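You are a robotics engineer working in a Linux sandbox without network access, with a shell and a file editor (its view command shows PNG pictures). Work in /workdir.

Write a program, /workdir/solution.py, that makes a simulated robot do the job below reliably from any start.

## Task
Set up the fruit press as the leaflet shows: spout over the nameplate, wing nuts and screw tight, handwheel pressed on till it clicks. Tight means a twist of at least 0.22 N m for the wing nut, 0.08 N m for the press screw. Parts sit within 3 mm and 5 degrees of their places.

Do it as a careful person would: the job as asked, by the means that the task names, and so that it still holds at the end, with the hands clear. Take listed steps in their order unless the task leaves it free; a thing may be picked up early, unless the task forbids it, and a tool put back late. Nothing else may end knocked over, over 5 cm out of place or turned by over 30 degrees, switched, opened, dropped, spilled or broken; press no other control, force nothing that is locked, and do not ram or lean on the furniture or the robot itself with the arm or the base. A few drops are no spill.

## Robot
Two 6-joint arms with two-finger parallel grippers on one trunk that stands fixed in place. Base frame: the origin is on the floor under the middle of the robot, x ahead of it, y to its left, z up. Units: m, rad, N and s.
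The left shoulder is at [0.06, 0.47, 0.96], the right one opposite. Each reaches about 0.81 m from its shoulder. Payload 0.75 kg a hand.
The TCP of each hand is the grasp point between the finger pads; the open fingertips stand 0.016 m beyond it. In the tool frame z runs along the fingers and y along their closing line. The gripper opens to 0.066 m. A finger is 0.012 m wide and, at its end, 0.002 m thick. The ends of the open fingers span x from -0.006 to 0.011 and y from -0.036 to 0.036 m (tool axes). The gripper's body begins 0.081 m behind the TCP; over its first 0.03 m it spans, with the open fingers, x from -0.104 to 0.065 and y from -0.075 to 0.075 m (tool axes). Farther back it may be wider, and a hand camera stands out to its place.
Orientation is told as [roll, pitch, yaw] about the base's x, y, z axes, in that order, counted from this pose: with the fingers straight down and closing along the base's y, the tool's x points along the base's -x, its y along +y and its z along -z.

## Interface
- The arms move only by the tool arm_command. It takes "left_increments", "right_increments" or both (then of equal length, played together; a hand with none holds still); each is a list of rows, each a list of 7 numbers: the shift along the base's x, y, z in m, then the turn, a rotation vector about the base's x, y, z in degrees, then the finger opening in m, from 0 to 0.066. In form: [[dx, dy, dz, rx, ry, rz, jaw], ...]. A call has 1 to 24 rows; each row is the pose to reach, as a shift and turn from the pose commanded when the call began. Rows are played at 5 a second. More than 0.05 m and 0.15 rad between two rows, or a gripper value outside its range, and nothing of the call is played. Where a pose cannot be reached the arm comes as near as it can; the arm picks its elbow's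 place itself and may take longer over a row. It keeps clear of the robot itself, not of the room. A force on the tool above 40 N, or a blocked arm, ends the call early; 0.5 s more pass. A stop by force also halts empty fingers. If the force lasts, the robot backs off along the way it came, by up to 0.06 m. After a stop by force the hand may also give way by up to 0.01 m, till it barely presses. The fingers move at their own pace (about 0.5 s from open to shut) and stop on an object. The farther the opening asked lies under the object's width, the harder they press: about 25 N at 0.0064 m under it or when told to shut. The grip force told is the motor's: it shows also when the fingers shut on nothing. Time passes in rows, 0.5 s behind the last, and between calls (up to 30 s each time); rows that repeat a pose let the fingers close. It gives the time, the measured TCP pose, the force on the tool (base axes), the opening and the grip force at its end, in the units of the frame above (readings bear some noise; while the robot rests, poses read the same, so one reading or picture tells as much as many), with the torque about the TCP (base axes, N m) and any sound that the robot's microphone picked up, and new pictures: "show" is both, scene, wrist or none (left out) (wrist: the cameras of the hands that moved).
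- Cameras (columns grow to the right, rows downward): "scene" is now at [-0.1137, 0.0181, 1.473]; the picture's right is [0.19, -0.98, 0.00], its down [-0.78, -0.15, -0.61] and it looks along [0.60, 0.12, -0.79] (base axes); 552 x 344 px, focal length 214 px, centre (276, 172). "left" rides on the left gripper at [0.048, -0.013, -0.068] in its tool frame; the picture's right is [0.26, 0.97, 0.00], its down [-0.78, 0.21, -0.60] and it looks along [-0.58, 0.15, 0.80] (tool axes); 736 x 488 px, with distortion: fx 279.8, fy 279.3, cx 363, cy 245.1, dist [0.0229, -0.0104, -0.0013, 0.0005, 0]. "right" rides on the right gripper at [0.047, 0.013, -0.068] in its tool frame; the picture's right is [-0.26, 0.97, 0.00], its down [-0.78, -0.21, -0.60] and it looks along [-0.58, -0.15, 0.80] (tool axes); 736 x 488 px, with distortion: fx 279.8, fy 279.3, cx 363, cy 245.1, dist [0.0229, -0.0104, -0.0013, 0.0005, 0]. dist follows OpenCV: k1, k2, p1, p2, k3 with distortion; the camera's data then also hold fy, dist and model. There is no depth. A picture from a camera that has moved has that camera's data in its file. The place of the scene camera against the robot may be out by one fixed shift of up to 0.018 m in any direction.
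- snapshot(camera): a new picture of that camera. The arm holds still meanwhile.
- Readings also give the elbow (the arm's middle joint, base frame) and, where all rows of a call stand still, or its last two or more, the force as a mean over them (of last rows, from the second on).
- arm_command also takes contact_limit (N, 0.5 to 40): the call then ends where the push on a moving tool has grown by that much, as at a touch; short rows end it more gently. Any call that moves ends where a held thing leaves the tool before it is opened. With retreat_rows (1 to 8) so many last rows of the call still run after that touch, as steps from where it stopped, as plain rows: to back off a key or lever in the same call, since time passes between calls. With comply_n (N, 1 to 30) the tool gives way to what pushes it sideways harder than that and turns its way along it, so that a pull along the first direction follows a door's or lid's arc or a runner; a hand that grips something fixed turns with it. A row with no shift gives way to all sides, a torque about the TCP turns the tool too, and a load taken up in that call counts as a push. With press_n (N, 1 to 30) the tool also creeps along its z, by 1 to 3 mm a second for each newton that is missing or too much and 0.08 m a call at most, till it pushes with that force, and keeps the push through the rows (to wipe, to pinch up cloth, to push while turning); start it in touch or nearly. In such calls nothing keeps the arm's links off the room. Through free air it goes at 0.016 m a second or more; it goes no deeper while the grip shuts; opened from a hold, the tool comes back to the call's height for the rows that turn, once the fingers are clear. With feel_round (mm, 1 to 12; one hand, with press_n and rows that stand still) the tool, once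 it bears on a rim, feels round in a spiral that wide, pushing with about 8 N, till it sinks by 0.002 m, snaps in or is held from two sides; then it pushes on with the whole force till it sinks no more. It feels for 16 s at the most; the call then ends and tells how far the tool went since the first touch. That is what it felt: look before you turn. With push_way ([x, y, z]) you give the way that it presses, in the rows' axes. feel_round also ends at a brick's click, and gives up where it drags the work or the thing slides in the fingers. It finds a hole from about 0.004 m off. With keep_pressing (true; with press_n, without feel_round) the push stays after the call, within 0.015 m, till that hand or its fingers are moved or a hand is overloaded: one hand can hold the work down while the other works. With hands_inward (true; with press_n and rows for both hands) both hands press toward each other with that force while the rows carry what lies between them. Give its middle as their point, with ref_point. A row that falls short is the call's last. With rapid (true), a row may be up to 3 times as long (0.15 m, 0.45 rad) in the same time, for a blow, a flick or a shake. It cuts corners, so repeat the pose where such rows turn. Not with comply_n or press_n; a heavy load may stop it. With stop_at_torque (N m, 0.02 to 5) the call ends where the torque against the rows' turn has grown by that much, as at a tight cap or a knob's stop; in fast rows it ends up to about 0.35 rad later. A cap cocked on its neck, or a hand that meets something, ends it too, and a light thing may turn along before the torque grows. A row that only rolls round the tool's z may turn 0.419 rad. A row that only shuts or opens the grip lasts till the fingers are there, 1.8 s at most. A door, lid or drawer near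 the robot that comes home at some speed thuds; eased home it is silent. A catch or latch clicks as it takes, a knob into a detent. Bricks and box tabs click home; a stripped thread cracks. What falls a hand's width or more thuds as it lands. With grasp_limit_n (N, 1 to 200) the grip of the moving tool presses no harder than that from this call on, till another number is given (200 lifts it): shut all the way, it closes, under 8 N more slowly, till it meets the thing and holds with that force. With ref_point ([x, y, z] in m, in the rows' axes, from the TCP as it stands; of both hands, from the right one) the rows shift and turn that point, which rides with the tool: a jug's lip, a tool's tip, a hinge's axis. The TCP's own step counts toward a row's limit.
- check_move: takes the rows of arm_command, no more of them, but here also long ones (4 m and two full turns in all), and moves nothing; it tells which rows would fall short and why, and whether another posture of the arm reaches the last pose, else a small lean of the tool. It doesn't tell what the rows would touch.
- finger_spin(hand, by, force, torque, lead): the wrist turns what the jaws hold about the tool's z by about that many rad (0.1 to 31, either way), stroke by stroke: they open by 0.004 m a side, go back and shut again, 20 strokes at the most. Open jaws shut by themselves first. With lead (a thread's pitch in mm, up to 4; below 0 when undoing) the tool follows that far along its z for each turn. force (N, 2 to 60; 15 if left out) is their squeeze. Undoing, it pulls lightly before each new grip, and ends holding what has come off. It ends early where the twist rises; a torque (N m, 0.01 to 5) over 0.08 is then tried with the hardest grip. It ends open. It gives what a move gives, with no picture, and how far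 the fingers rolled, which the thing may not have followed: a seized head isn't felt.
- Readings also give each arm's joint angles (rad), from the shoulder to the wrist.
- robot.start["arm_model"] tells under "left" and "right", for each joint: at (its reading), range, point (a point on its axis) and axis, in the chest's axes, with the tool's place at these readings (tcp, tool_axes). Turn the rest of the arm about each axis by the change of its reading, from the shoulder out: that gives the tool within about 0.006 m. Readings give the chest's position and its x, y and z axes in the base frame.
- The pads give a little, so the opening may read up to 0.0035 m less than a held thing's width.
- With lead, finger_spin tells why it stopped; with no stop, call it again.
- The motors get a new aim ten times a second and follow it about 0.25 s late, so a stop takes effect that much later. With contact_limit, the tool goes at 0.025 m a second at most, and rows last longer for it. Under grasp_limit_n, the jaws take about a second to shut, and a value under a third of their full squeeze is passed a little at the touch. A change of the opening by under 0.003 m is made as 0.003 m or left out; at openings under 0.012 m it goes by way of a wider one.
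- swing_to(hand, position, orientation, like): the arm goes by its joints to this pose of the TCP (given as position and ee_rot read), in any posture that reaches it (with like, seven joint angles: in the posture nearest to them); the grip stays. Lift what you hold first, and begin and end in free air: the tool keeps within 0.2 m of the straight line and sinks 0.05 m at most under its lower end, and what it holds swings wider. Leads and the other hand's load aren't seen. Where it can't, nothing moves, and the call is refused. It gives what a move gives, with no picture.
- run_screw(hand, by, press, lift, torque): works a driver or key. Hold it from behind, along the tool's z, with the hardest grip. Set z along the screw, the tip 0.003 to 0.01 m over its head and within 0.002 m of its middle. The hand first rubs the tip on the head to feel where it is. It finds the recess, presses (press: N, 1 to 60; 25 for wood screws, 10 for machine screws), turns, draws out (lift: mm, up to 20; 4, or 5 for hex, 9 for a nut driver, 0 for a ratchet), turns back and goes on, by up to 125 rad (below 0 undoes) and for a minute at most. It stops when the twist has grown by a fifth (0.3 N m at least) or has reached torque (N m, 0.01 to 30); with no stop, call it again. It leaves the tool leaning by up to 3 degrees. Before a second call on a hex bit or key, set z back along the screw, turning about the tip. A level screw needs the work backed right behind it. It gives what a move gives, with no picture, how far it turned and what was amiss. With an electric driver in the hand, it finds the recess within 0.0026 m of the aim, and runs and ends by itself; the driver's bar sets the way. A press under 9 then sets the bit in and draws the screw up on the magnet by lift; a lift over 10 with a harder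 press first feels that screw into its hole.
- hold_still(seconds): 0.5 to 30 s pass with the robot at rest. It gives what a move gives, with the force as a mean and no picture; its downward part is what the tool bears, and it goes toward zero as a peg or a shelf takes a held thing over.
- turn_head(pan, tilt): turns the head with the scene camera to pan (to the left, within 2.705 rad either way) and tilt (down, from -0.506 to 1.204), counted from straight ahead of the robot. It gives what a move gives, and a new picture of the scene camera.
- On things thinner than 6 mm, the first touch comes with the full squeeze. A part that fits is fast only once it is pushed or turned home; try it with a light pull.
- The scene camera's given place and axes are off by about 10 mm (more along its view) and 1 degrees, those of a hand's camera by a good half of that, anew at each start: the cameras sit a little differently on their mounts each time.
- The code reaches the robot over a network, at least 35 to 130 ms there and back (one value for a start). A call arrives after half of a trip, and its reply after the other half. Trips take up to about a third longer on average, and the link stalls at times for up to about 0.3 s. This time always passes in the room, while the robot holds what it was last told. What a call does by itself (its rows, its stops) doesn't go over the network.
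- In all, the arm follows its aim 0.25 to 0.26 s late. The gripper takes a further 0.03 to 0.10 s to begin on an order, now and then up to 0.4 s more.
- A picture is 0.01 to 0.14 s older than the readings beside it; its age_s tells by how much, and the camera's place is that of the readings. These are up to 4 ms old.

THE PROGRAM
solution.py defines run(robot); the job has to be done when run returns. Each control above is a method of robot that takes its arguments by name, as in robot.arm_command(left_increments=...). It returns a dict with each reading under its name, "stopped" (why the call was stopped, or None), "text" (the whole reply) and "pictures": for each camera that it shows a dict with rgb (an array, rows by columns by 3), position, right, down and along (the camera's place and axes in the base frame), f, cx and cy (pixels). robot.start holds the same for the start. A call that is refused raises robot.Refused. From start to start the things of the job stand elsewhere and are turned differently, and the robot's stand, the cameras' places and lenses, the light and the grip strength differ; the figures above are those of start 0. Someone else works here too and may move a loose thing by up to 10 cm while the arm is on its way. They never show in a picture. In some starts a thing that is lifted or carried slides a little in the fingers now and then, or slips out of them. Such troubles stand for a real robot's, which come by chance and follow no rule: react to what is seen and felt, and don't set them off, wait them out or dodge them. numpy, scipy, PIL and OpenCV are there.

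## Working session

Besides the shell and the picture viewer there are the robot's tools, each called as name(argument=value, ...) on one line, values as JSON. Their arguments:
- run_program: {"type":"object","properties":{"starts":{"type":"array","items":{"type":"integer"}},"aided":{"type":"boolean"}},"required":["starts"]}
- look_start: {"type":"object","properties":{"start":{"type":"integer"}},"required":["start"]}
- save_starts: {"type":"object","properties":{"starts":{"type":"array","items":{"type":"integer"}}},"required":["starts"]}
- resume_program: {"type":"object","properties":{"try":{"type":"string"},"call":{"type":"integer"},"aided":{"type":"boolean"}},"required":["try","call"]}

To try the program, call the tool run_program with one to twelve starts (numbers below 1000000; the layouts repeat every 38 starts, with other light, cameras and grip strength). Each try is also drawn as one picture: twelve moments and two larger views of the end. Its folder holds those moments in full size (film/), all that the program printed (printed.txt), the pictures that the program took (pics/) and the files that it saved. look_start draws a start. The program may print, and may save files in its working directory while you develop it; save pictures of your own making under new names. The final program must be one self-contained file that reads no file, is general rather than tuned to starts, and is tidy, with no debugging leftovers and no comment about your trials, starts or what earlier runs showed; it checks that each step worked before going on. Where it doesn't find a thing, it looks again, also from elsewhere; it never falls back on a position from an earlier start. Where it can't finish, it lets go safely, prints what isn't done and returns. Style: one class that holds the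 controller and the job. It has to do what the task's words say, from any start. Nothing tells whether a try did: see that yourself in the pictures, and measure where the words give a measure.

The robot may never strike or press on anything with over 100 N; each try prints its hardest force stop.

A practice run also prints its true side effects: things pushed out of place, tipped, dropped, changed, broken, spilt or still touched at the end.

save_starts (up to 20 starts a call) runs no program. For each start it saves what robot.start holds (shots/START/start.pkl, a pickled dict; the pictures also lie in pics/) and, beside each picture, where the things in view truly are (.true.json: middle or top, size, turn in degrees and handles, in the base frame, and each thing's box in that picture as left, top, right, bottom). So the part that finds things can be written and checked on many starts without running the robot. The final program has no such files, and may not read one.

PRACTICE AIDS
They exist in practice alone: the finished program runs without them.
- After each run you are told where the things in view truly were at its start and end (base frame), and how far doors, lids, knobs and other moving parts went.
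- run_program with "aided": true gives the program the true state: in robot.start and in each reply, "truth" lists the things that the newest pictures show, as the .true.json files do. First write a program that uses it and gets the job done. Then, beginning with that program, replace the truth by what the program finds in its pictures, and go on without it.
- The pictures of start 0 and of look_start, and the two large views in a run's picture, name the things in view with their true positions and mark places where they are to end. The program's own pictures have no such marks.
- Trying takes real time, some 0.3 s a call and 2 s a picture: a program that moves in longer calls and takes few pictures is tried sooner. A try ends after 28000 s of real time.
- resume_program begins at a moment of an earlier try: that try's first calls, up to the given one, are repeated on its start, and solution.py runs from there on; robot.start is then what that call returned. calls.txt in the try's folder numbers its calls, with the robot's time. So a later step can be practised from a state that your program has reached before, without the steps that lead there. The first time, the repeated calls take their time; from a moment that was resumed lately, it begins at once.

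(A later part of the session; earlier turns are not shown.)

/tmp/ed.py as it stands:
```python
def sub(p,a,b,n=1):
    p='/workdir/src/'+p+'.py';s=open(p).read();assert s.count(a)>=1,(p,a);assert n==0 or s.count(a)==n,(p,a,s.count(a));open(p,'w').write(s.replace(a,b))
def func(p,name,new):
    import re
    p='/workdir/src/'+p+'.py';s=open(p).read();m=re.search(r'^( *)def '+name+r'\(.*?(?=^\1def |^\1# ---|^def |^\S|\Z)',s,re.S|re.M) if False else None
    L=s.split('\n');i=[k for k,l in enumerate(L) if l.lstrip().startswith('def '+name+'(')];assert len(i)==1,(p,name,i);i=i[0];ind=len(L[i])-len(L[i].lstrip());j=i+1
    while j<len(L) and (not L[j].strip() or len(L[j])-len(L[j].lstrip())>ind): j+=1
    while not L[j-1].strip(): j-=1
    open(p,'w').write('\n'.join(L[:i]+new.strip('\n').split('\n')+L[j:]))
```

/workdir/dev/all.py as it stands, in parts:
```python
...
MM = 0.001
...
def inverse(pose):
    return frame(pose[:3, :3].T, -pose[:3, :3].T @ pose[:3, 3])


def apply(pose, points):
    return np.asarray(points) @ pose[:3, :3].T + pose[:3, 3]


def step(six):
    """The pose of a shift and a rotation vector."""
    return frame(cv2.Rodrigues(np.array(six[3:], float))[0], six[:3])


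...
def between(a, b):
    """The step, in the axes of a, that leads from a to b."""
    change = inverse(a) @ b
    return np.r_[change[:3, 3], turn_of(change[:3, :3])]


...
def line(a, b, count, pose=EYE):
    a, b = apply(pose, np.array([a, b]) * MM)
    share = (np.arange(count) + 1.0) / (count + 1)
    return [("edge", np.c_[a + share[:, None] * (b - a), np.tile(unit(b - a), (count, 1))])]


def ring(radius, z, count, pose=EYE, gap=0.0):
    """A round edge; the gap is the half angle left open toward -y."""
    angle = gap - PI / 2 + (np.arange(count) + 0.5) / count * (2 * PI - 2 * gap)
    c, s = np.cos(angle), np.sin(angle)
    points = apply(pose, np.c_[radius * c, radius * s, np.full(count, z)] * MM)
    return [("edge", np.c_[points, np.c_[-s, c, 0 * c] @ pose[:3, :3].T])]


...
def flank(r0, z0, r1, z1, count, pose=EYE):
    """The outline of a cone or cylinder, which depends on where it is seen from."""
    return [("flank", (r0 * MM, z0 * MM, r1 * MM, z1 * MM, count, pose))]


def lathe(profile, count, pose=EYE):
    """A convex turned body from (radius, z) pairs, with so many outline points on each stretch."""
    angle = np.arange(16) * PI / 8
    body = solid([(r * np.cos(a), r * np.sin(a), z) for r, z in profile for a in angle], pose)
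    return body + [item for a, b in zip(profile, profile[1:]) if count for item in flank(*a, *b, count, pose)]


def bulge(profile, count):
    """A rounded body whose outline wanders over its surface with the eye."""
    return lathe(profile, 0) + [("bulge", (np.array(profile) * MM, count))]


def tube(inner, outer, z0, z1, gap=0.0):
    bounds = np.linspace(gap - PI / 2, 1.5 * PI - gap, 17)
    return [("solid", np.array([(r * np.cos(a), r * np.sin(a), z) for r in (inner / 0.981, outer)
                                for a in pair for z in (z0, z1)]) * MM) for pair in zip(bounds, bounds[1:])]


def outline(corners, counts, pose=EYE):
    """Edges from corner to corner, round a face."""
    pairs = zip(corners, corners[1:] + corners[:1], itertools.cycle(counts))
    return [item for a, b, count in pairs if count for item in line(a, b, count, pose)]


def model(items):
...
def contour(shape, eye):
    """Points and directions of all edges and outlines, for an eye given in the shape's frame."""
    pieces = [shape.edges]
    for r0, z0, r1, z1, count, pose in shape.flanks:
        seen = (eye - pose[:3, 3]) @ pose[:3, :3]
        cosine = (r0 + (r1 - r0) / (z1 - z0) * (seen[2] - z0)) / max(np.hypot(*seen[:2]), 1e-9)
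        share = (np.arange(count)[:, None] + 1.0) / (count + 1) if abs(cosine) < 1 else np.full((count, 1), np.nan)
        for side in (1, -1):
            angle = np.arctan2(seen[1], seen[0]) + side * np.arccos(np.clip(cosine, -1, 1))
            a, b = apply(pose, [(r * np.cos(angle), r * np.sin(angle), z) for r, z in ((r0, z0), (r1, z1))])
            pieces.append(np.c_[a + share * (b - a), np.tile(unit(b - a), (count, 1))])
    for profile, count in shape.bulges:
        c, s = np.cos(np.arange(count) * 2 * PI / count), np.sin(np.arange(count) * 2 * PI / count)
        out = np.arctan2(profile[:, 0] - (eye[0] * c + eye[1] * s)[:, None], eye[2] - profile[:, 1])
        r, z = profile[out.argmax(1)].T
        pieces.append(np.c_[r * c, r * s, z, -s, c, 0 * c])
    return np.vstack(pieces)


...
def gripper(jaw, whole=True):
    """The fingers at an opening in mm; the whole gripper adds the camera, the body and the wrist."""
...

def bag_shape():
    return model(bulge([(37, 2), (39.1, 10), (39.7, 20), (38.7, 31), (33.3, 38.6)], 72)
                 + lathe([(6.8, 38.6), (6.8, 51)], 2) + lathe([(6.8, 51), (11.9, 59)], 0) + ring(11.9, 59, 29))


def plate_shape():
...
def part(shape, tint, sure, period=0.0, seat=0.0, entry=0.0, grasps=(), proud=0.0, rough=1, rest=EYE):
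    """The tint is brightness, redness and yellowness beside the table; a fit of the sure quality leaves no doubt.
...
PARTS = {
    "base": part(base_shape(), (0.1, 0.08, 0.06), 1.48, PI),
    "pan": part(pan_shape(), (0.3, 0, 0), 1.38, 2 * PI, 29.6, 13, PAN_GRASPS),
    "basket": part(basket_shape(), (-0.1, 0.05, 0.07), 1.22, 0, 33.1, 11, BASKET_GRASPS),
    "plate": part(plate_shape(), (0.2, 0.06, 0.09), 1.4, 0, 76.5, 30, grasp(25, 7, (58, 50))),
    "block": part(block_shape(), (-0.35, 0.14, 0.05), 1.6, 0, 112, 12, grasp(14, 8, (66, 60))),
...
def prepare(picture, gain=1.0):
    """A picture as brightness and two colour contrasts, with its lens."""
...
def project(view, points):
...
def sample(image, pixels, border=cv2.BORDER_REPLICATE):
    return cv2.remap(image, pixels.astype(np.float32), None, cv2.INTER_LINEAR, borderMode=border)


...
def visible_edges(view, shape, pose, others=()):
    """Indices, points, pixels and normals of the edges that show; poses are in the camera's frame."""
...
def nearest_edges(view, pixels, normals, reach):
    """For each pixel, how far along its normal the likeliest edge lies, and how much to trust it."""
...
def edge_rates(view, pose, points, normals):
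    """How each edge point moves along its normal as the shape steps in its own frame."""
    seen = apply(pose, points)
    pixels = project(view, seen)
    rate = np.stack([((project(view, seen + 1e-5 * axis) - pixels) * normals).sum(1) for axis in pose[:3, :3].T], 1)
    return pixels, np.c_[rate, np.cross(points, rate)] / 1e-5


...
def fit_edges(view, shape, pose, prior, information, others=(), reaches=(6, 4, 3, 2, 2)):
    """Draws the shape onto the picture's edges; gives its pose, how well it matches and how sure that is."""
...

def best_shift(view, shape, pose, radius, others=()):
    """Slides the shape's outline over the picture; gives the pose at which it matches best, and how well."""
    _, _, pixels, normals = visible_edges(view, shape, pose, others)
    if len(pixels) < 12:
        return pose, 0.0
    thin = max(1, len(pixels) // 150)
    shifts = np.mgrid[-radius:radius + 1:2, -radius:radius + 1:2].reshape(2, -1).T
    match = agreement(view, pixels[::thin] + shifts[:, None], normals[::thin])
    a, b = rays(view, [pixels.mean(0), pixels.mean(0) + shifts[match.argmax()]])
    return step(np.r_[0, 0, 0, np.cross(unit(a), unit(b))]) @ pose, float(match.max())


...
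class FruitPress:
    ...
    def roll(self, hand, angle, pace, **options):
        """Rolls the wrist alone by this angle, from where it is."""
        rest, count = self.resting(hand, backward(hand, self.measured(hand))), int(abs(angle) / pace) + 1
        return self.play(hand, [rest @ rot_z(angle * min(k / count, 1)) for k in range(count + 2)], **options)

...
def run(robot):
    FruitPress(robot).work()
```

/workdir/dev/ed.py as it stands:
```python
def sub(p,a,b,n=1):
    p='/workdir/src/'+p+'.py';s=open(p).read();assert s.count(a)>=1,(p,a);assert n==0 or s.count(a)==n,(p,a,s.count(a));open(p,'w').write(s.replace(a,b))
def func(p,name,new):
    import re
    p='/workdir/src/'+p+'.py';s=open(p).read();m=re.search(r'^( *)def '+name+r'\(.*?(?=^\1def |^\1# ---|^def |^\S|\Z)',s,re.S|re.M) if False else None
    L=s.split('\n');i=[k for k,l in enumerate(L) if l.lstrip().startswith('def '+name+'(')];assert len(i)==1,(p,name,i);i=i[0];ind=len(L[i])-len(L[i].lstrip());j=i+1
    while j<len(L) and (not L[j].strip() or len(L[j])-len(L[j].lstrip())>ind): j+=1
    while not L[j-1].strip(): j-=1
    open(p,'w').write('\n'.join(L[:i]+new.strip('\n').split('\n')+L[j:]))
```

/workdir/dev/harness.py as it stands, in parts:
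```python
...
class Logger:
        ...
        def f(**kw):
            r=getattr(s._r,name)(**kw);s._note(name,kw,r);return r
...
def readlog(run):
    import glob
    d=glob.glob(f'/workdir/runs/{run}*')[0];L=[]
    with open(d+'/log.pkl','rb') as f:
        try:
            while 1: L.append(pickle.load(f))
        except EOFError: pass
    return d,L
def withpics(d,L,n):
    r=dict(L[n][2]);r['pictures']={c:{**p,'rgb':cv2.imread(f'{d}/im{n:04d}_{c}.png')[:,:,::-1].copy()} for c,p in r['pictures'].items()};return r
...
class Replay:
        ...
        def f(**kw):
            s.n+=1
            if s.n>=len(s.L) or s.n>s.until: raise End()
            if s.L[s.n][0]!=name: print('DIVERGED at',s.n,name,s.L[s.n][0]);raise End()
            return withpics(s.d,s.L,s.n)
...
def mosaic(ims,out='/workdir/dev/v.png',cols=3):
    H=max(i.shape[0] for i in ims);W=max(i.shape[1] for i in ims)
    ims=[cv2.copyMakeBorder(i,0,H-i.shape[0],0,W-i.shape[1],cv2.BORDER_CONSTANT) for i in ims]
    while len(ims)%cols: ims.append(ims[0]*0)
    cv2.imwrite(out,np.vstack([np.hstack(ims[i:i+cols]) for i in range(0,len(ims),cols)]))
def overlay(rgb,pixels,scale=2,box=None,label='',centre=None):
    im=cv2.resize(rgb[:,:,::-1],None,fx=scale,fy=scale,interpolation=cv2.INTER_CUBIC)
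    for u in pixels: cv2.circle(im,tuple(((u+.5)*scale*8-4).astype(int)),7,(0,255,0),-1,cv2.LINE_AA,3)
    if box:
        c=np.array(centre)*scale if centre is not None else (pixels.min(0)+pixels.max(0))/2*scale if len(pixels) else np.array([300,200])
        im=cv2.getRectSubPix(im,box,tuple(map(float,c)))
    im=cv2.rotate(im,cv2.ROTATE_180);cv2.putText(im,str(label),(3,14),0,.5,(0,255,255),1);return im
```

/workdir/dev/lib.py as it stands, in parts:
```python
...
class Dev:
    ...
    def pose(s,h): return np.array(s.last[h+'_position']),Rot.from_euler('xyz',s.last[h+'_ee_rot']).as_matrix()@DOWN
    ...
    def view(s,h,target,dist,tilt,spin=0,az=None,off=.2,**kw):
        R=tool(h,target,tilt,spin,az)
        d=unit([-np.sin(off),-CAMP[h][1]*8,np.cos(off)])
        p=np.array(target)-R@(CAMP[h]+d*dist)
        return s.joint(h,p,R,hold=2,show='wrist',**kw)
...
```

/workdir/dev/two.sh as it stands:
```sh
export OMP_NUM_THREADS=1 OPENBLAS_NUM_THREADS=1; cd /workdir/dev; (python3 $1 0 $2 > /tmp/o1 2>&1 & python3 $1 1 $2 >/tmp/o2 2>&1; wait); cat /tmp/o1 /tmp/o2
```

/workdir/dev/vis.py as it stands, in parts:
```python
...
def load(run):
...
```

```bash
cd /workdir/dev; cat > data.py <<'EOF'
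import sys; sys.path.insert(0,'/workdir/dev')
from core import *
D=[Record(**d) for f in sorted(glob.glob('/workdir/data/fits*.pkl')) for d in pickle.load(open(f,'rb'))]
@functools.lru_cache(None)
def lg(run): return readlog(run)
@functools.lru_cache(60)
def vw(run,n,hand,keen=False):
    d,L=lg(run);return prepare(withpics(d,L,n)['pictures'][hand],2. if keen else 1.)
def V(d): return vw(d.run,d.n,d.hand,d.name=='screw')
def SC(d): return [(gripper(round(n[1]/MM),False) if n[0]=='jaw' else PARTS[n].shape,p) for n,p in d.screens]
def ov(d,pose,shape=None,scale=.75,label='',**k):
    return overlay(V(d).rgb.astype(np.uint8),visible_edges(V(d),shape or PARTS[d.name].shape,pose,SC(d))[2],scale,label=f'{d.run[-3:]}/{d.n} {label}',**k)
EOF
python3 - <<'EOF'
from data import *
for name in PARTS:
    o=name.ljust(7)
    for lab,f in(('far',lambda d:not d.held and not d.on and np.linalg.norm(d.pose[:3,3])>.24),('near',lambda d:not d.held and not d.on and np.linalg.norm(d.pose[:3,3])<=.24),('held',lambda d:d.held),('on',lambda d:d.on)):
        s=[d.score for d in D if d.name==name and f(d) and d.count>=25]
        o+=f' | {lab} {len(s):3d} '+(' '.join(f'{x:.2f}' for x in np.percentile(s,[0,10,50,90])) if s else ' '*19)
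    print(o)
EOF
```

```text
base    | far 412 0.15 0.58 0.83 0.91 | near 131 0.22 0.73 0.93 0.97 | held   0                     | on   0                    
pan     | far  95 0.06 0.36 0.80 0.90 | near  35 0.23 0.46 0.60 0.70 | held  44 0.27 0.36 0.69 0.75 | on 108 0.10 0.38 0.58 0.78
basket  | far  83 0.30 0.48 0.80 0.89 | near  17 0.10 0.24 0.74 0.80 | held  25 0.54 0.58 0.75 0.82 | on  35 0.33 0.65 0.76 0.85
plate   | far  95 0.12 0.49 0.88 0.98 | near  10 0.90 0.91 0.94 0.97 | held  20 0.80 0.82 0.89 0.94 | on  20 0.47 0.66 0.83 0.90
block   | far  96 0.14 0.44 0.96 0.99 | near  14 0.02 0.82 0.96 1.00 | held  21 0.72 0.84 0.90 0.97 | on   5 0.86 0.88 0.91 0.93
beam    | far  96 0.11 0.20 0.85 0.98 | near  46 0.10 0.82 0.93 0.96 | held  46 0.44 0.80 0.90 0.94 | on 258 0.39 0.70 0.82 0.97
holder  | far  96 0.11 0.49 0.94 1.00 | near   0                     | held   0                     | on   0                    
bag     | far  84 0.17 0.33 0.90 0.99 | near  10 0.88 0.89 0.93 0.94 | held  20 0.78 0.80 0.94 1.00 | on   5 0.75 0.77 0.82 0.88
wheel   | far  64 0.08 0.78 0.95 0.98 | near   8 0.90 0.92 0.94 0.95 | held  16 0.76 0.76 0.82 0.87 | on  12 0.67 0.69 0.80 0.86
nut1    | far  98 0.21 0.41 0.82 0.90 | near  18 0.78 0.78 0.84 0.90 | held  24 0.76 0.77 0.84 0.92 | on  80 0.65 0.77 0.85 0.95
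nut2    | far  96 0.01 0.25 0.76 0.93 | near  16 0.73 0.77 0.82 0.89 | held  24 0.74 0.77 0.83 0.90 | on  81 0.56 0.70 0.78 0.84
screw   | far  66 0.27 0.38 0.61 0.78 | near  21 0.21 0.26 0.75 0.79 | held  23 0.30 0.42 0.89 0.95 | on  55 0.43 0.63 0.95 0.99
```

```bash
cd /workdir/dev; python3 - <<'EOF'
from ed import *
sub('a_geom','''def ring(radius, z, count, pose=EYE, gap=0.0):
    """A round edge; the gap is the half angle left open toward -y."""
    angle = gap - PI / 2 + (np.arange(count) + 0.5) / count * (2 * PI - 2 * gap)
    c, s = np.cos(angle), np.sin(angle)
''','''def around(count, gap=0.0):
    """Angles all round, but for a gap of this half angle toward -y."""
    return gap - PI / 2 + (np.arange(count) + 0.5) / count * (2 * PI - 2 * gap)


def ring(radius, z, count, pose=EYE, gap=0.0):
    c, s = np.cos(around(count, gap)), np.sin(around(count, gap))
''')
func('a_geom','bulge','''def bulge(profile, count, gap=0.0):
    """A round edge that runs through the profile's outermost point as the eye sees it; with radii below 0, the innermost."""
    return [("bulge", (np.array(profile) * MM, around(count, gap) + PI * (profile[0][0] < 0)))]
''')
sub('a_geom','''    for profile, count in shape.bulges:
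        c, s = np.cos(np.arange(count) * 2 * PI / count), np.sin(np.arange(count) * 2 * PI / count)
''','''    for profile, angle in shape.bulges:
        c, s = np.cos(angle), np.sin(angle)
''')
func('b_parts','bag_shape','''def bag_shape():
    belly = [(37, 2), (39.1, 10), (39.7, 20), (38.7, 31), (33.3, 38.6)]
    return model(lathe(belly, 0) + bulge(belly, 72) + lathe([(6.8, 38.6), (6.8, 51)], 2)
                 + lathe([(6.8, 51), (11.9, 59)], 0) + ring(11.9, 59, 29))
''')
sub('c_cam','''def best_shift(''','''def best_steps(view, shape, pose, spread, others=()):
    """Lets swarms of small steps within the spread find where the shape's edges meet the picture's; the best first."""
    _, points, pixels, normals = (part[::2] for part in visible_edges(view, shape, pose, others))
    if len(points) < 12:
        return []
    scale, (nx, ny) = np.linalg.cholesky(spread), normals.T[..., None]
    rates = edge_rates(view, pose, points, normals)[1] @ scale
    offsets = np.arange(-64, 65)
    spots = pixels[:, None] + offsets[:, None] * normals[:, None]
    slope, grain = sample(view.slope, spots, cv2.BORDER_CONSTANT), sample(view.grain, spots)
    edges = (slope == cv2.dilate(slope, np.ones((1, 3)))) * np.clip(slope / 3, 0, 1)
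    edges *= np.maximum(grain[..., 0] * (nx * nx - ny * ny) + grain[..., 1] * 2 * nx * ny, 0)
    chance = np.random.default_rng(0)
    swarms = chance.normal(0, 1.3, (8, 10, 6))
    for stride in np.geomspace(0.8, 0.06, 12):
        swarms = swarms.repeat(8, 1) + chance.normal(0, stride, (8, 80, 6))
        blur = np.maximum(0.5 * stride * np.linalg.norm(rates, axis=1), 1.0)[:, None]
        near = np.max([np.roll(edges, k, 1) * np.exp(-0.5 * (k / blur) ** 2) for k in range(-12, 13)], 0)
        merit = near[np.arange(len(near)), np.clip(swarms @ rates.T + 64.5, 0, 128).astype(int)].mean(2)
        merit -= 0.002 * (swarms**2).sum(2)
        swarms = np.take_along_axis(swarms, np.argsort(-merit)[:, :10, None], 1)
    return [pose @ step(scale @ swarms[k, 0]) for k in np.argsort(-merit.max(1))[:2]]


def best_shift(''')
EOF
cat > t21.py <<'EOF'
from data import *
HELD=np.diag(np.array([0.002, 0.002, 0.002, 0.04, 0.04, 0.04])**2)
rows=[]
for d in [d for d in D if d.count>=25 and d.score<.7 and d.name not in('bag',)][int(sys.argv[1])::2]:
    sp=HELD if d.held else d.spread+np.diag([.003]*3+[.01,.01,.03])**2
    t=time.time();P=best_steps(V(d),PARTS[d.name].shape,d.prior,sp,SC(d));t1=time.time()-t
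    F=[fit_edges(V(d),PARTS[d.name].shape,p,d.prior,np.linalg.inv(sp),SC(d),(4,3,2,2)) for p in P]
    rows.append((d.name,d.held,d.run,d.n,d.score,[f.score for f in F],t1,time.time()-t))
pickle.dump(rows,open(f'/tmp/r{sys.argv[1]}.pkl','wb'))
EOF
cat > t21s.py <<'EOF'
from data import *
R=pickle.load(open('/tmp/r0.pkl','rb'))+pickle.load(open('/tmp/r1.pkl','rb'))
for name in PARTS:
  for held in (False,True):
    r=[x for x in R if x[0]==name and x[1]==held and x[5]]
    if r: print(name,held,len(r),'old',np.percentile([x[4] for x in r],[10,30,50,90]).round(2),'first',np.percentile([x[5][0] for x in r],[10,30,50,90]).round(2),'best',np.percentile([max(x[5]) for x in r],[10,30,50,90]).round(2),'worse',sum(max(x[5])<x[4]-.05 for x in r),np.mean([x[6:] for x in r],0))
EOF
time sh two.sh t21.py; python3 t21s.py
```

```text
base False 84 old [0.24 0.38 0.5  0.67] first [0.56 0.65 0.74 0.93] best [0.58 0.66 0.75 0.93] worse 3 [0.0547 0.0994]
pan False 151 old [0.33 0.48 0.54 0.67] first [0.55 0.62 0.68 0.8 ] best [0.57 0.63 0.68 0.81] worse 2 [0.0507 0.0863]
pan True 26 old [0.29 0.38 0.55 0.69] first [0.48 0.6  0.63 0.74] best [0.49 0.62 0.66 0.76] worse 1 [0.0507 0.0831]
basket False 25 old [0.27 0.33 0.46 0.67] first [0.67 0.72 0.74 0.82] best [0.68 0.73 0.75 0.83] worse 0 [0.0453 0.073 ]
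basket True 8 old [0.55 0.58 0.58 0.69] first [0.55 0.61 0.67 0.77] best [0.59 0.66 0.72 0.77] worse 0 [0.0506 0.0739]
plate False 19 old [0.23 0.39 0.48 0.67] first [0.7  0.74 0.76 0.88] best [0.71 0.74 0.79 0.89] worse 0 [0.0507 0.0759]
block False 15 old [0.14 0.17 0.22 0.65] first [0.38 0.72 0.94 0.97] best [0.38 0.73 0.94 0.98] worse 0 [0.0291 0.0494]
beam False 60 old [0.18 0.29 0.46 0.69] first [0.2  0.61 0.75 0.94] best [0.2  0.61 0.75 0.94] worse 1 [0.0427 0.0692]
beam True 3 old [0.45 0.46 0.47 0.5 ] first [0.54 0.69 0.84 0.85] best [0.54 0.69 0.84 0.85] worse 0 [0.0462 0.0763]
holder False 16 old [0.17 0.23 0.38 0.58] first [0.51 0.89 0.91 0.99] best [0.52 0.89 0.91 0.99] worse 0 [0.0385 0.0601]
wheel False 8 old [0.12 0.17 0.25 0.67] first [0.24 0.82 0.88 0.97] best [0.24 0.82 0.88 0.97] worse 0 [0.0408 0.0657]
nut1 False 17 old [0.24 0.29 0.34 0.63] first [0.3  0.41 0.73 0.86] best [0.31 0.41 0.73 0.87] worse 2 [0.0228 0.043 ]
nut2 False 46 old [0.16 0.29 0.48 0.69] first [0.28 0.66 0.74 0.88] best [0.3  0.68 0.75 0.9 ] worse 0 [0.0302 0.0521]
screw False 67 old [0.31 0.5  0.55 0.68] first [0.44 0.56 0.6  0.71] best [0.45 0.57 0.61 0.71] worse 2 [0.0561 0.0825]
screw True 4 old [0.31 0.32 0.37 0.42] first [0.39 0.39 0.39 0.41] best [0.39 0.39 0.4  0.43] worse 0 [0.0507 0.0789]
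real	0m22.973s
user	0m42.814s
sys	0m2.215s
```

```bash
cd /workdir/dev; cat > t22.py <<'EOF'
from data import *
def pan(p):
    items = tube(p.ri, p.ro, 0, 24, p.gap) + lathe([(65, 0), (65, p.fl)], 0) + flank(p.rw, 0, p.rw, 22, 4)+ring(p.rw,p.z0,30,gap=.25)
    items += bulge([(p.ro, p.zb), (p.ro, 24)], 80, .2) + bulge([(-p.ri, p.zb), (-p.ri, 24)], 80, .2)
    items += box((-p.si, p.si), (-p.sl, -60), (0, p.fl)) + line((-p.si, -p.sl, p.fl), (p.si, -p.sl, p.fl), 8)
    for s in (-1, 1):
        g=np.array([s*np.sin(p.gap),-np.cos(p.gap)])
        items += box((s * p.si, s * p.so), (-p.sl, -68), (0, p.sh)) + line((*(g*p.ri), 24), (*(g*p.ro), 24), 3)
        items += outline([(s * x, y, p.sh) for x, y in ((p.si, -70), (p.si, -p.sl), (p.so, -p.sl), (p.so, -70))],(10, 1, 10, 0))
        for y in (-p.pp, p.pp):
            items += lathe([(p.pr, p.fl), (p.pr, p.ph), (p.pt, p.pz)], 2, at(s * p.pp*MM, y*MM))+ring(p.pt,p.pz,4,at(s * p.pp*MM, y*MM))
    return items
def basket(p):
    return tube(p.ri, p.ro, 0, p.h) + flank(p.rf, 5, p.rf, p.h, 10)+ ring(p.rb, 0, 30) + ring(p.ri, p.h, 71) + ring(p.ro, p.h, 71)
MK=dict(pan=(pan,dict(ri=66,ro=70,rw=69.8,z0=0,zb=22.5,gap=.208,fl=3.5,si=11.3,so=14.4,sl=99.5,sh=15.8,pp=39.35,pr=2.5,ph=9.9,pt=1.4,pz=13),['ro']),
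  basket=(basket,dict(ri=44.1,ro=50.7,rf=50.9,rb=44.1,h=69.5),['ro']))
def fast(items): return Record(edges=np.vstack([v for k,v in items if k=='edge']),flanks=[v for k,v in items if k=='flank'],bulges=[v for k,v in items if k=='bulge'])
kind=['pan','basket'][int(sys.argv[1])];mk,P,fixed=MK[kind];free=[k for k in P if k not in fixed]
vs=[d for d in D if d.name==kind and d.count>=55 and np.linalg.norm(d.prior[:3,3])<.25 and not (d.on and d.count<100)]
vs=[d for k,d in enumerate(vs) if not k or np.abs(between(d.prior,vs[k-1].prior)).max()>.004][:58]
sp=np.diag([.003]*3+[.03]*3)**2;info=np.linalg.inv(sp)
for d in vs: d.M=d.prior
for it in range(7):
    sh=model(mk(Record(**P)));eps={k:.0005 if k=='gap' else .02 for k in free};alt=[fast(mk(Record(**{**P,k:P[k]+eps[k]}))) for k in free];A=np.diag([1/(100*eps[k])**2 for k in free]);b=np.zeros(len(free));Q=[]
    for d in vs:
        v,sc=V(d),SC(d)
        f=max((fit_edges(v,sh,p,d.prior,info,sc,(4,3,2)) for p in [d.M]+(best_steps(v,sh,d.prior,sp,sc) if it in(0,2,4) else [])),key=lambda f:f.score);d.M=M=f.pose;d.s=f.score;Q.append(f.score)
        if f.score<.55: continue
        idx,pts,px,nr=visible_edges(v,sh,M,sc);L=4 if it<3 else 3;r,tr=nearest_edges(v,px,nr,L);W=tr/(1+(r/(.4*L))**2)**2;u,J=edge_rates(v,M,pts,nr);eye=inverse(M)[:3,3]
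        K=np.stack([((project(v,apply(M,np.nan_to_num(contour(a,eye)[idx,:3])))-u)*nr).sum(1)/eps[k] for a,k in zip(alt,free)],1);K[np.abs(K*[eps[k] for k in free])>1.5]=0
        Hi=np.linalg.inv((J.T*W)@J+info*.01);C=(K.T*W)@J;A+=(K.T*W)@K-C@Hi@C.T;b+=(K.T*W)@r-C@Hi@((J.T*W)@r)
    for k,dx in zip(free,np.linalg.solve(A,b)): P[k]+=dx*(1.5 if it<5 else 1)
    print(kind,len(vs),np.percentile(Q,[0,10,50,90]).round(2),' '.join(f'{k}={P[k]:.3g}±{e*.5:.2f}' for k,e in zip(free,np.sqrt(np.diag(np.linalg.inv(A))))),flush=True)
vs.sort(key=lambda d:d.s);mosaic([ov(d,d.M,sh,.75,f'{d.s:.2f}') for d in vs[:9]+vs[len(vs)//2:][:3]],f'/workdir/dev/v{sys.argv[1]}.png')
EOF
time sh two.sh t22.py
```

```text
pan 58 [0.42 0.54 0.62 0.68] ri=65.6±0.01 rw=69.8±0.01 z0=1.45±0.10 zb=22±0.02 gap=0.202±0.00 fl=3.59±0.10 si=11.4±0.02 so=14.4±0.02 sl=99.6±0.06 sh=16.3±0.04 pp=39.3±0.01 pr=2.56±0.01 ph=9.75±0.09 pt=1.3±0.01 pz=12.5±0.03
pan 58 [0.48 0.65 0.81 0.87] ri=65.5±0.01 rw=69.8±0.01 z0=1.47±0.09 zb=21.9±0.01 gap=0.201±0.00 fl=3.76±0.08 si=11.4±0.02 so=14.4±0.01 sl=99.6±0.05 sh=16.5±0.04 pp=39.4±0.01 pr=2.63±0.01 ph=9.88±0.07 pt=1.23±0.01 pz=12.4±0.03
pan 58 [0.61 0.76 0.84 0.9 ] ri=65.5±0.01 rw=69.8±0.01 z0=1.35±0.07 zb=22±0.01 gap=0.2±0.00 fl=3.7±0.07 si=11.5±0.02 so=14.4±0.01 sl=99.6±0.04 sh=16.6±0.04 pp=39.5±0.01 pr=2.78±0.01 ph=9.73±0.05 pt=1.19±0.01 pz=12.3±0.02
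pan 58 [0.61 0.76 0.84 0.91] ri=65.5±0.01 rw=69.8±0.01 z0=1.38±0.07 zb=22±0.01 gap=0.198±0.00 fl=3.7±0.07 si=11.5±0.02 so=14.4±0.01 sl=99.7±0.04 sh=16.6±0.04 pp=39.6±0.01 pr=2.87±0.01 ph=9.66±0.05 pt=1.18±0.01 pz=12.2±0.03
pan 58 [0.62 0.77 0.86 0.93] ri=65.5±0.01 rw=69.8±0.01 z0=1.36±0.07 zb=22±0.01 gap=0.197±0.00 fl=3.68±0.07 si=11.5±0.02 so=14.5±0.01 sl=99.7±0.04 sh=16.3±0.04 pp=39.6±0.01 pr=2.94±0.01 ph=9.62±0.05 pt=1.16±0.01 pz=12.1±0.02
pan 58 [0.62 0.77 0.86 0.93] ri=65.5±0.01 rw=69.8±0.01 z0=1.34±0.07 zb=22±0.01 gap=0.196±0.00 fl=3.69±0.07 si=11.6±0.02 so=14.5±0.01 sl=99.7±0.04 sh=16.2±0.04 pp=39.6±0.01 pr=2.96±0.01 ph=9.63±0.05 pt=1.15±0.01 pz=12.1±0.02
pan 58 [0.62 0.77 0.86 0.93] ri=65.5±0.01 rw=69.8±0.01 z0=1.33±0.07 zb=22±0.01 gap=0.196±0.00 fl=3.69±0.07 si=11.6±0.02 so=14.5±0.01 sl=99.7±0.04 sh=16.1±0.04 pp=39.6±0.01 pr=2.97±0.01 ph=9.63±0.05 pt=1.14±0.01 pz=12±0.02
basket 45 [0.12 0.66 0.78 0.82] ri=43.9±0.01 rf=50.6±0.01 rb=44±0.04 h=69.2±0.10
basket 45 [0.14 0.7  0.79 0.84] ri=43.9±0.01 rf=50.5±0.01 rb=44±0.03 h=69±0.10
basket 45 [0.14 0.7  0.8  0.85] ri=43.9±0.01 rf=50.5±0.01 rb=44±0.03 h=68.9±0.10
basket 45 [0.14 0.69 0.79 0.84] ri=43.9±0.01 rf=50.5±0.02 rb=43.9±0.04 h=68.8±0.10
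basket 45 [0.14 0.71 0.79 0.85] ri=43.9±0.01 rf=50.5±0.01 rb=43.9±0.03 h=68.9±0.10
basket 45 [0.14 0.71 0.79 0.85] ri=43.9±0.01 rf=50.5±0.01 rb=43.9±0.03 h=68.9±0.10
basket 45 [0.14 0.7  0.79 0.85] ri=43.9±0.01 rf=50.5±0.01 rb=43.9±0.03 h=68.9±0.10
real	0m24.793s
user	0m35.303s
sys	0m1.291s
```

View /workdir/dev/v0.png

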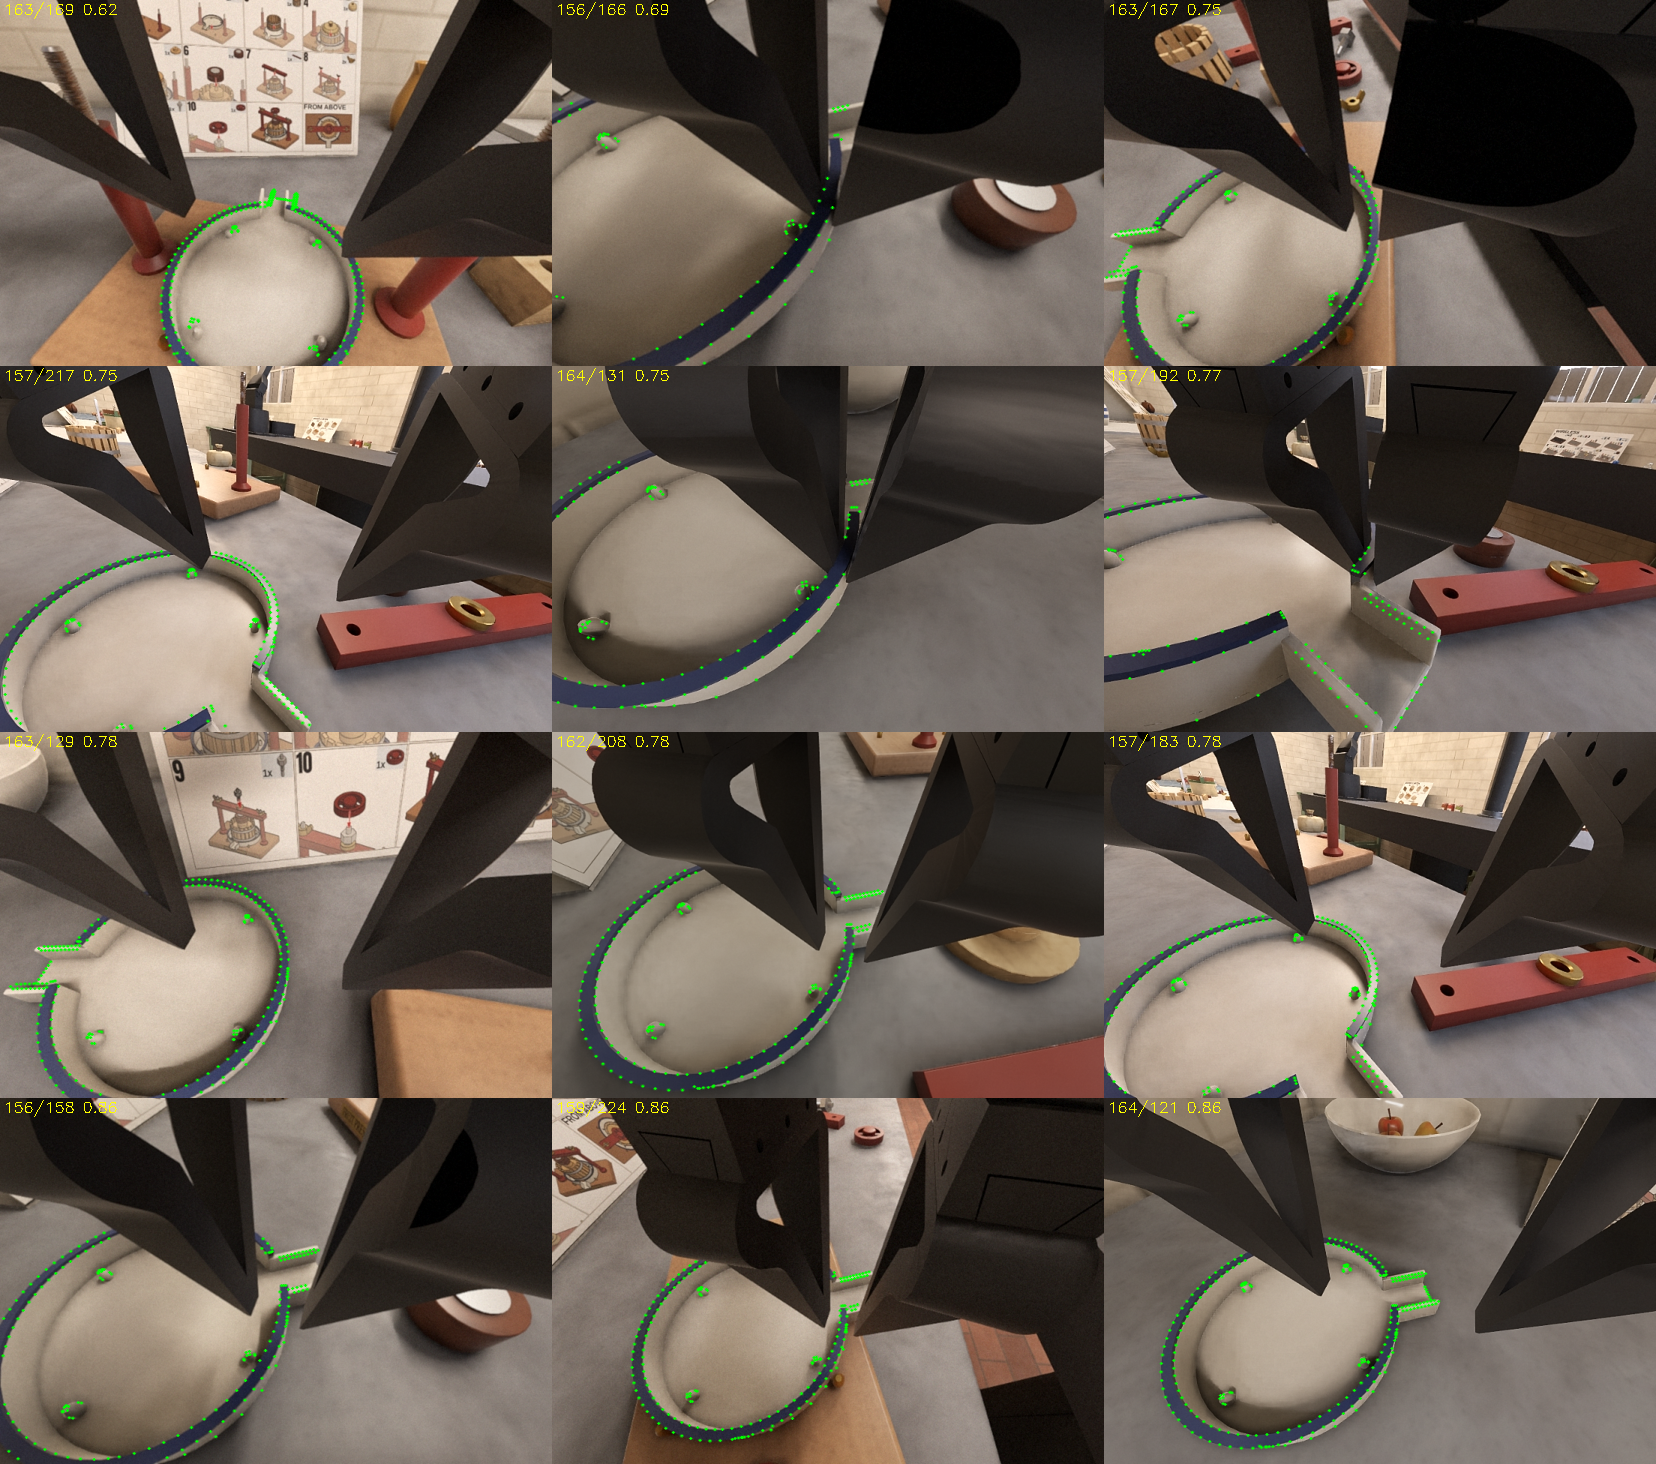

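```bash
cd /workdir/dev; sed -e "s/ri=66,ro=70,rw=69.8,z0=0,zb=22.5,gap=.208,fl=3.5,si=11.3,so=14.4,sl=99.5,sh=15.8,pp=39.35,pr=2.5,ph=9.9,pt=1.4,pz=13/ri=65.5,ro=70,rw=69.8,z0=0,zb=22,gap=.196,fl=4,si=12,so=15,sl=100,sh=18+2*int(sys.argv[1]),pp=39.6,pr=3,ph=9.6,pt=1.15,pz=12/" -e "s/kind=\['pan','basket'\]/kind=['pan','pan']/" -e "s/mosaic(\[ov(d,d.M,sh,.75,f'{d.s:.2f}') for d in vs\[:9\]+vs\[len(vs)\/\/2:\]\[:3\]\],/mosaic([ov(d,d.M,sh,2,f'{d.s:.2f}',box=(640,500),centre=project(V(d),apply(d.M,[0,-.08,.01]))) for d in vs if (d.run[-3:],d.n) in (('157',192),('157',185),('164',121),('163',129),('162',173),('157',217))],/" t22.py > t23.py; sh two.sh t23.py | awk 'NR%7==0 || NR%7==1'
```

```text
pan 58 [0.56 0.75 0.88 0.97] ri=65.4±0.01 rw=69.8±0.01 z0=1.02±0.08 zb=22±0.01 gap=0.198±0.00 fl=3.01±0.09 si=12.7±0.02 so=15.6±0.02 sl=99.8±0.04 sh=17.8±0.04 pp=39.6±0.01 pr=2.96±0.01 ph=9.5±0.04 pt=1.16±0.01 pz=12±0.02
pan 58 [0.58 0.88 0.95 0.97] ri=65.4±0.01 rw=69.9±0.01 z0=1.37±0.07 zb=22±0.01 gap=0.197±0.00 fl=3.49±0.07 si=12.7±0.01 so=15.8±0.01 sl=99.8±0.04 sh=17.6±0.03 pp=39.7±0.01 pr=2.99±0.01 ph=9.49±0.04 pt=1.16±0.01 pz=12±0.02
pan 58 [0.55 0.72 0.86 0.93] ri=65.4±0.01 rw=69.8±0.01 z0=1.2±0.09 zb=22±0.01 gap=0.196±0.00 fl=3.45±0.09 si=12.5±0.02 so=15.3±0.02 sl=99.7±0.04 sh=18.6±0.04 pp=39.6±0.01 pr=2.96±0.01 ph=9.54±0.04 pt=1.15±0.01 pz=12±0.02
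pan 58 [0.6  0.89 0.95 0.97] ri=65.4±0.01 rw=69.9±0.01 z0=1.39±0.07 zb=22±0.01 gap=0.197±0.00 fl=3.5±0.07 si=12.7±0.01 so=15.8±0.01 sl=99.8±0.04 sh=17.6±0.03 pp=39.7±0.01 pr=2.99±0.01 ph=9.5±0.04 pt=1.15±0.01 pz=12±0.02
```

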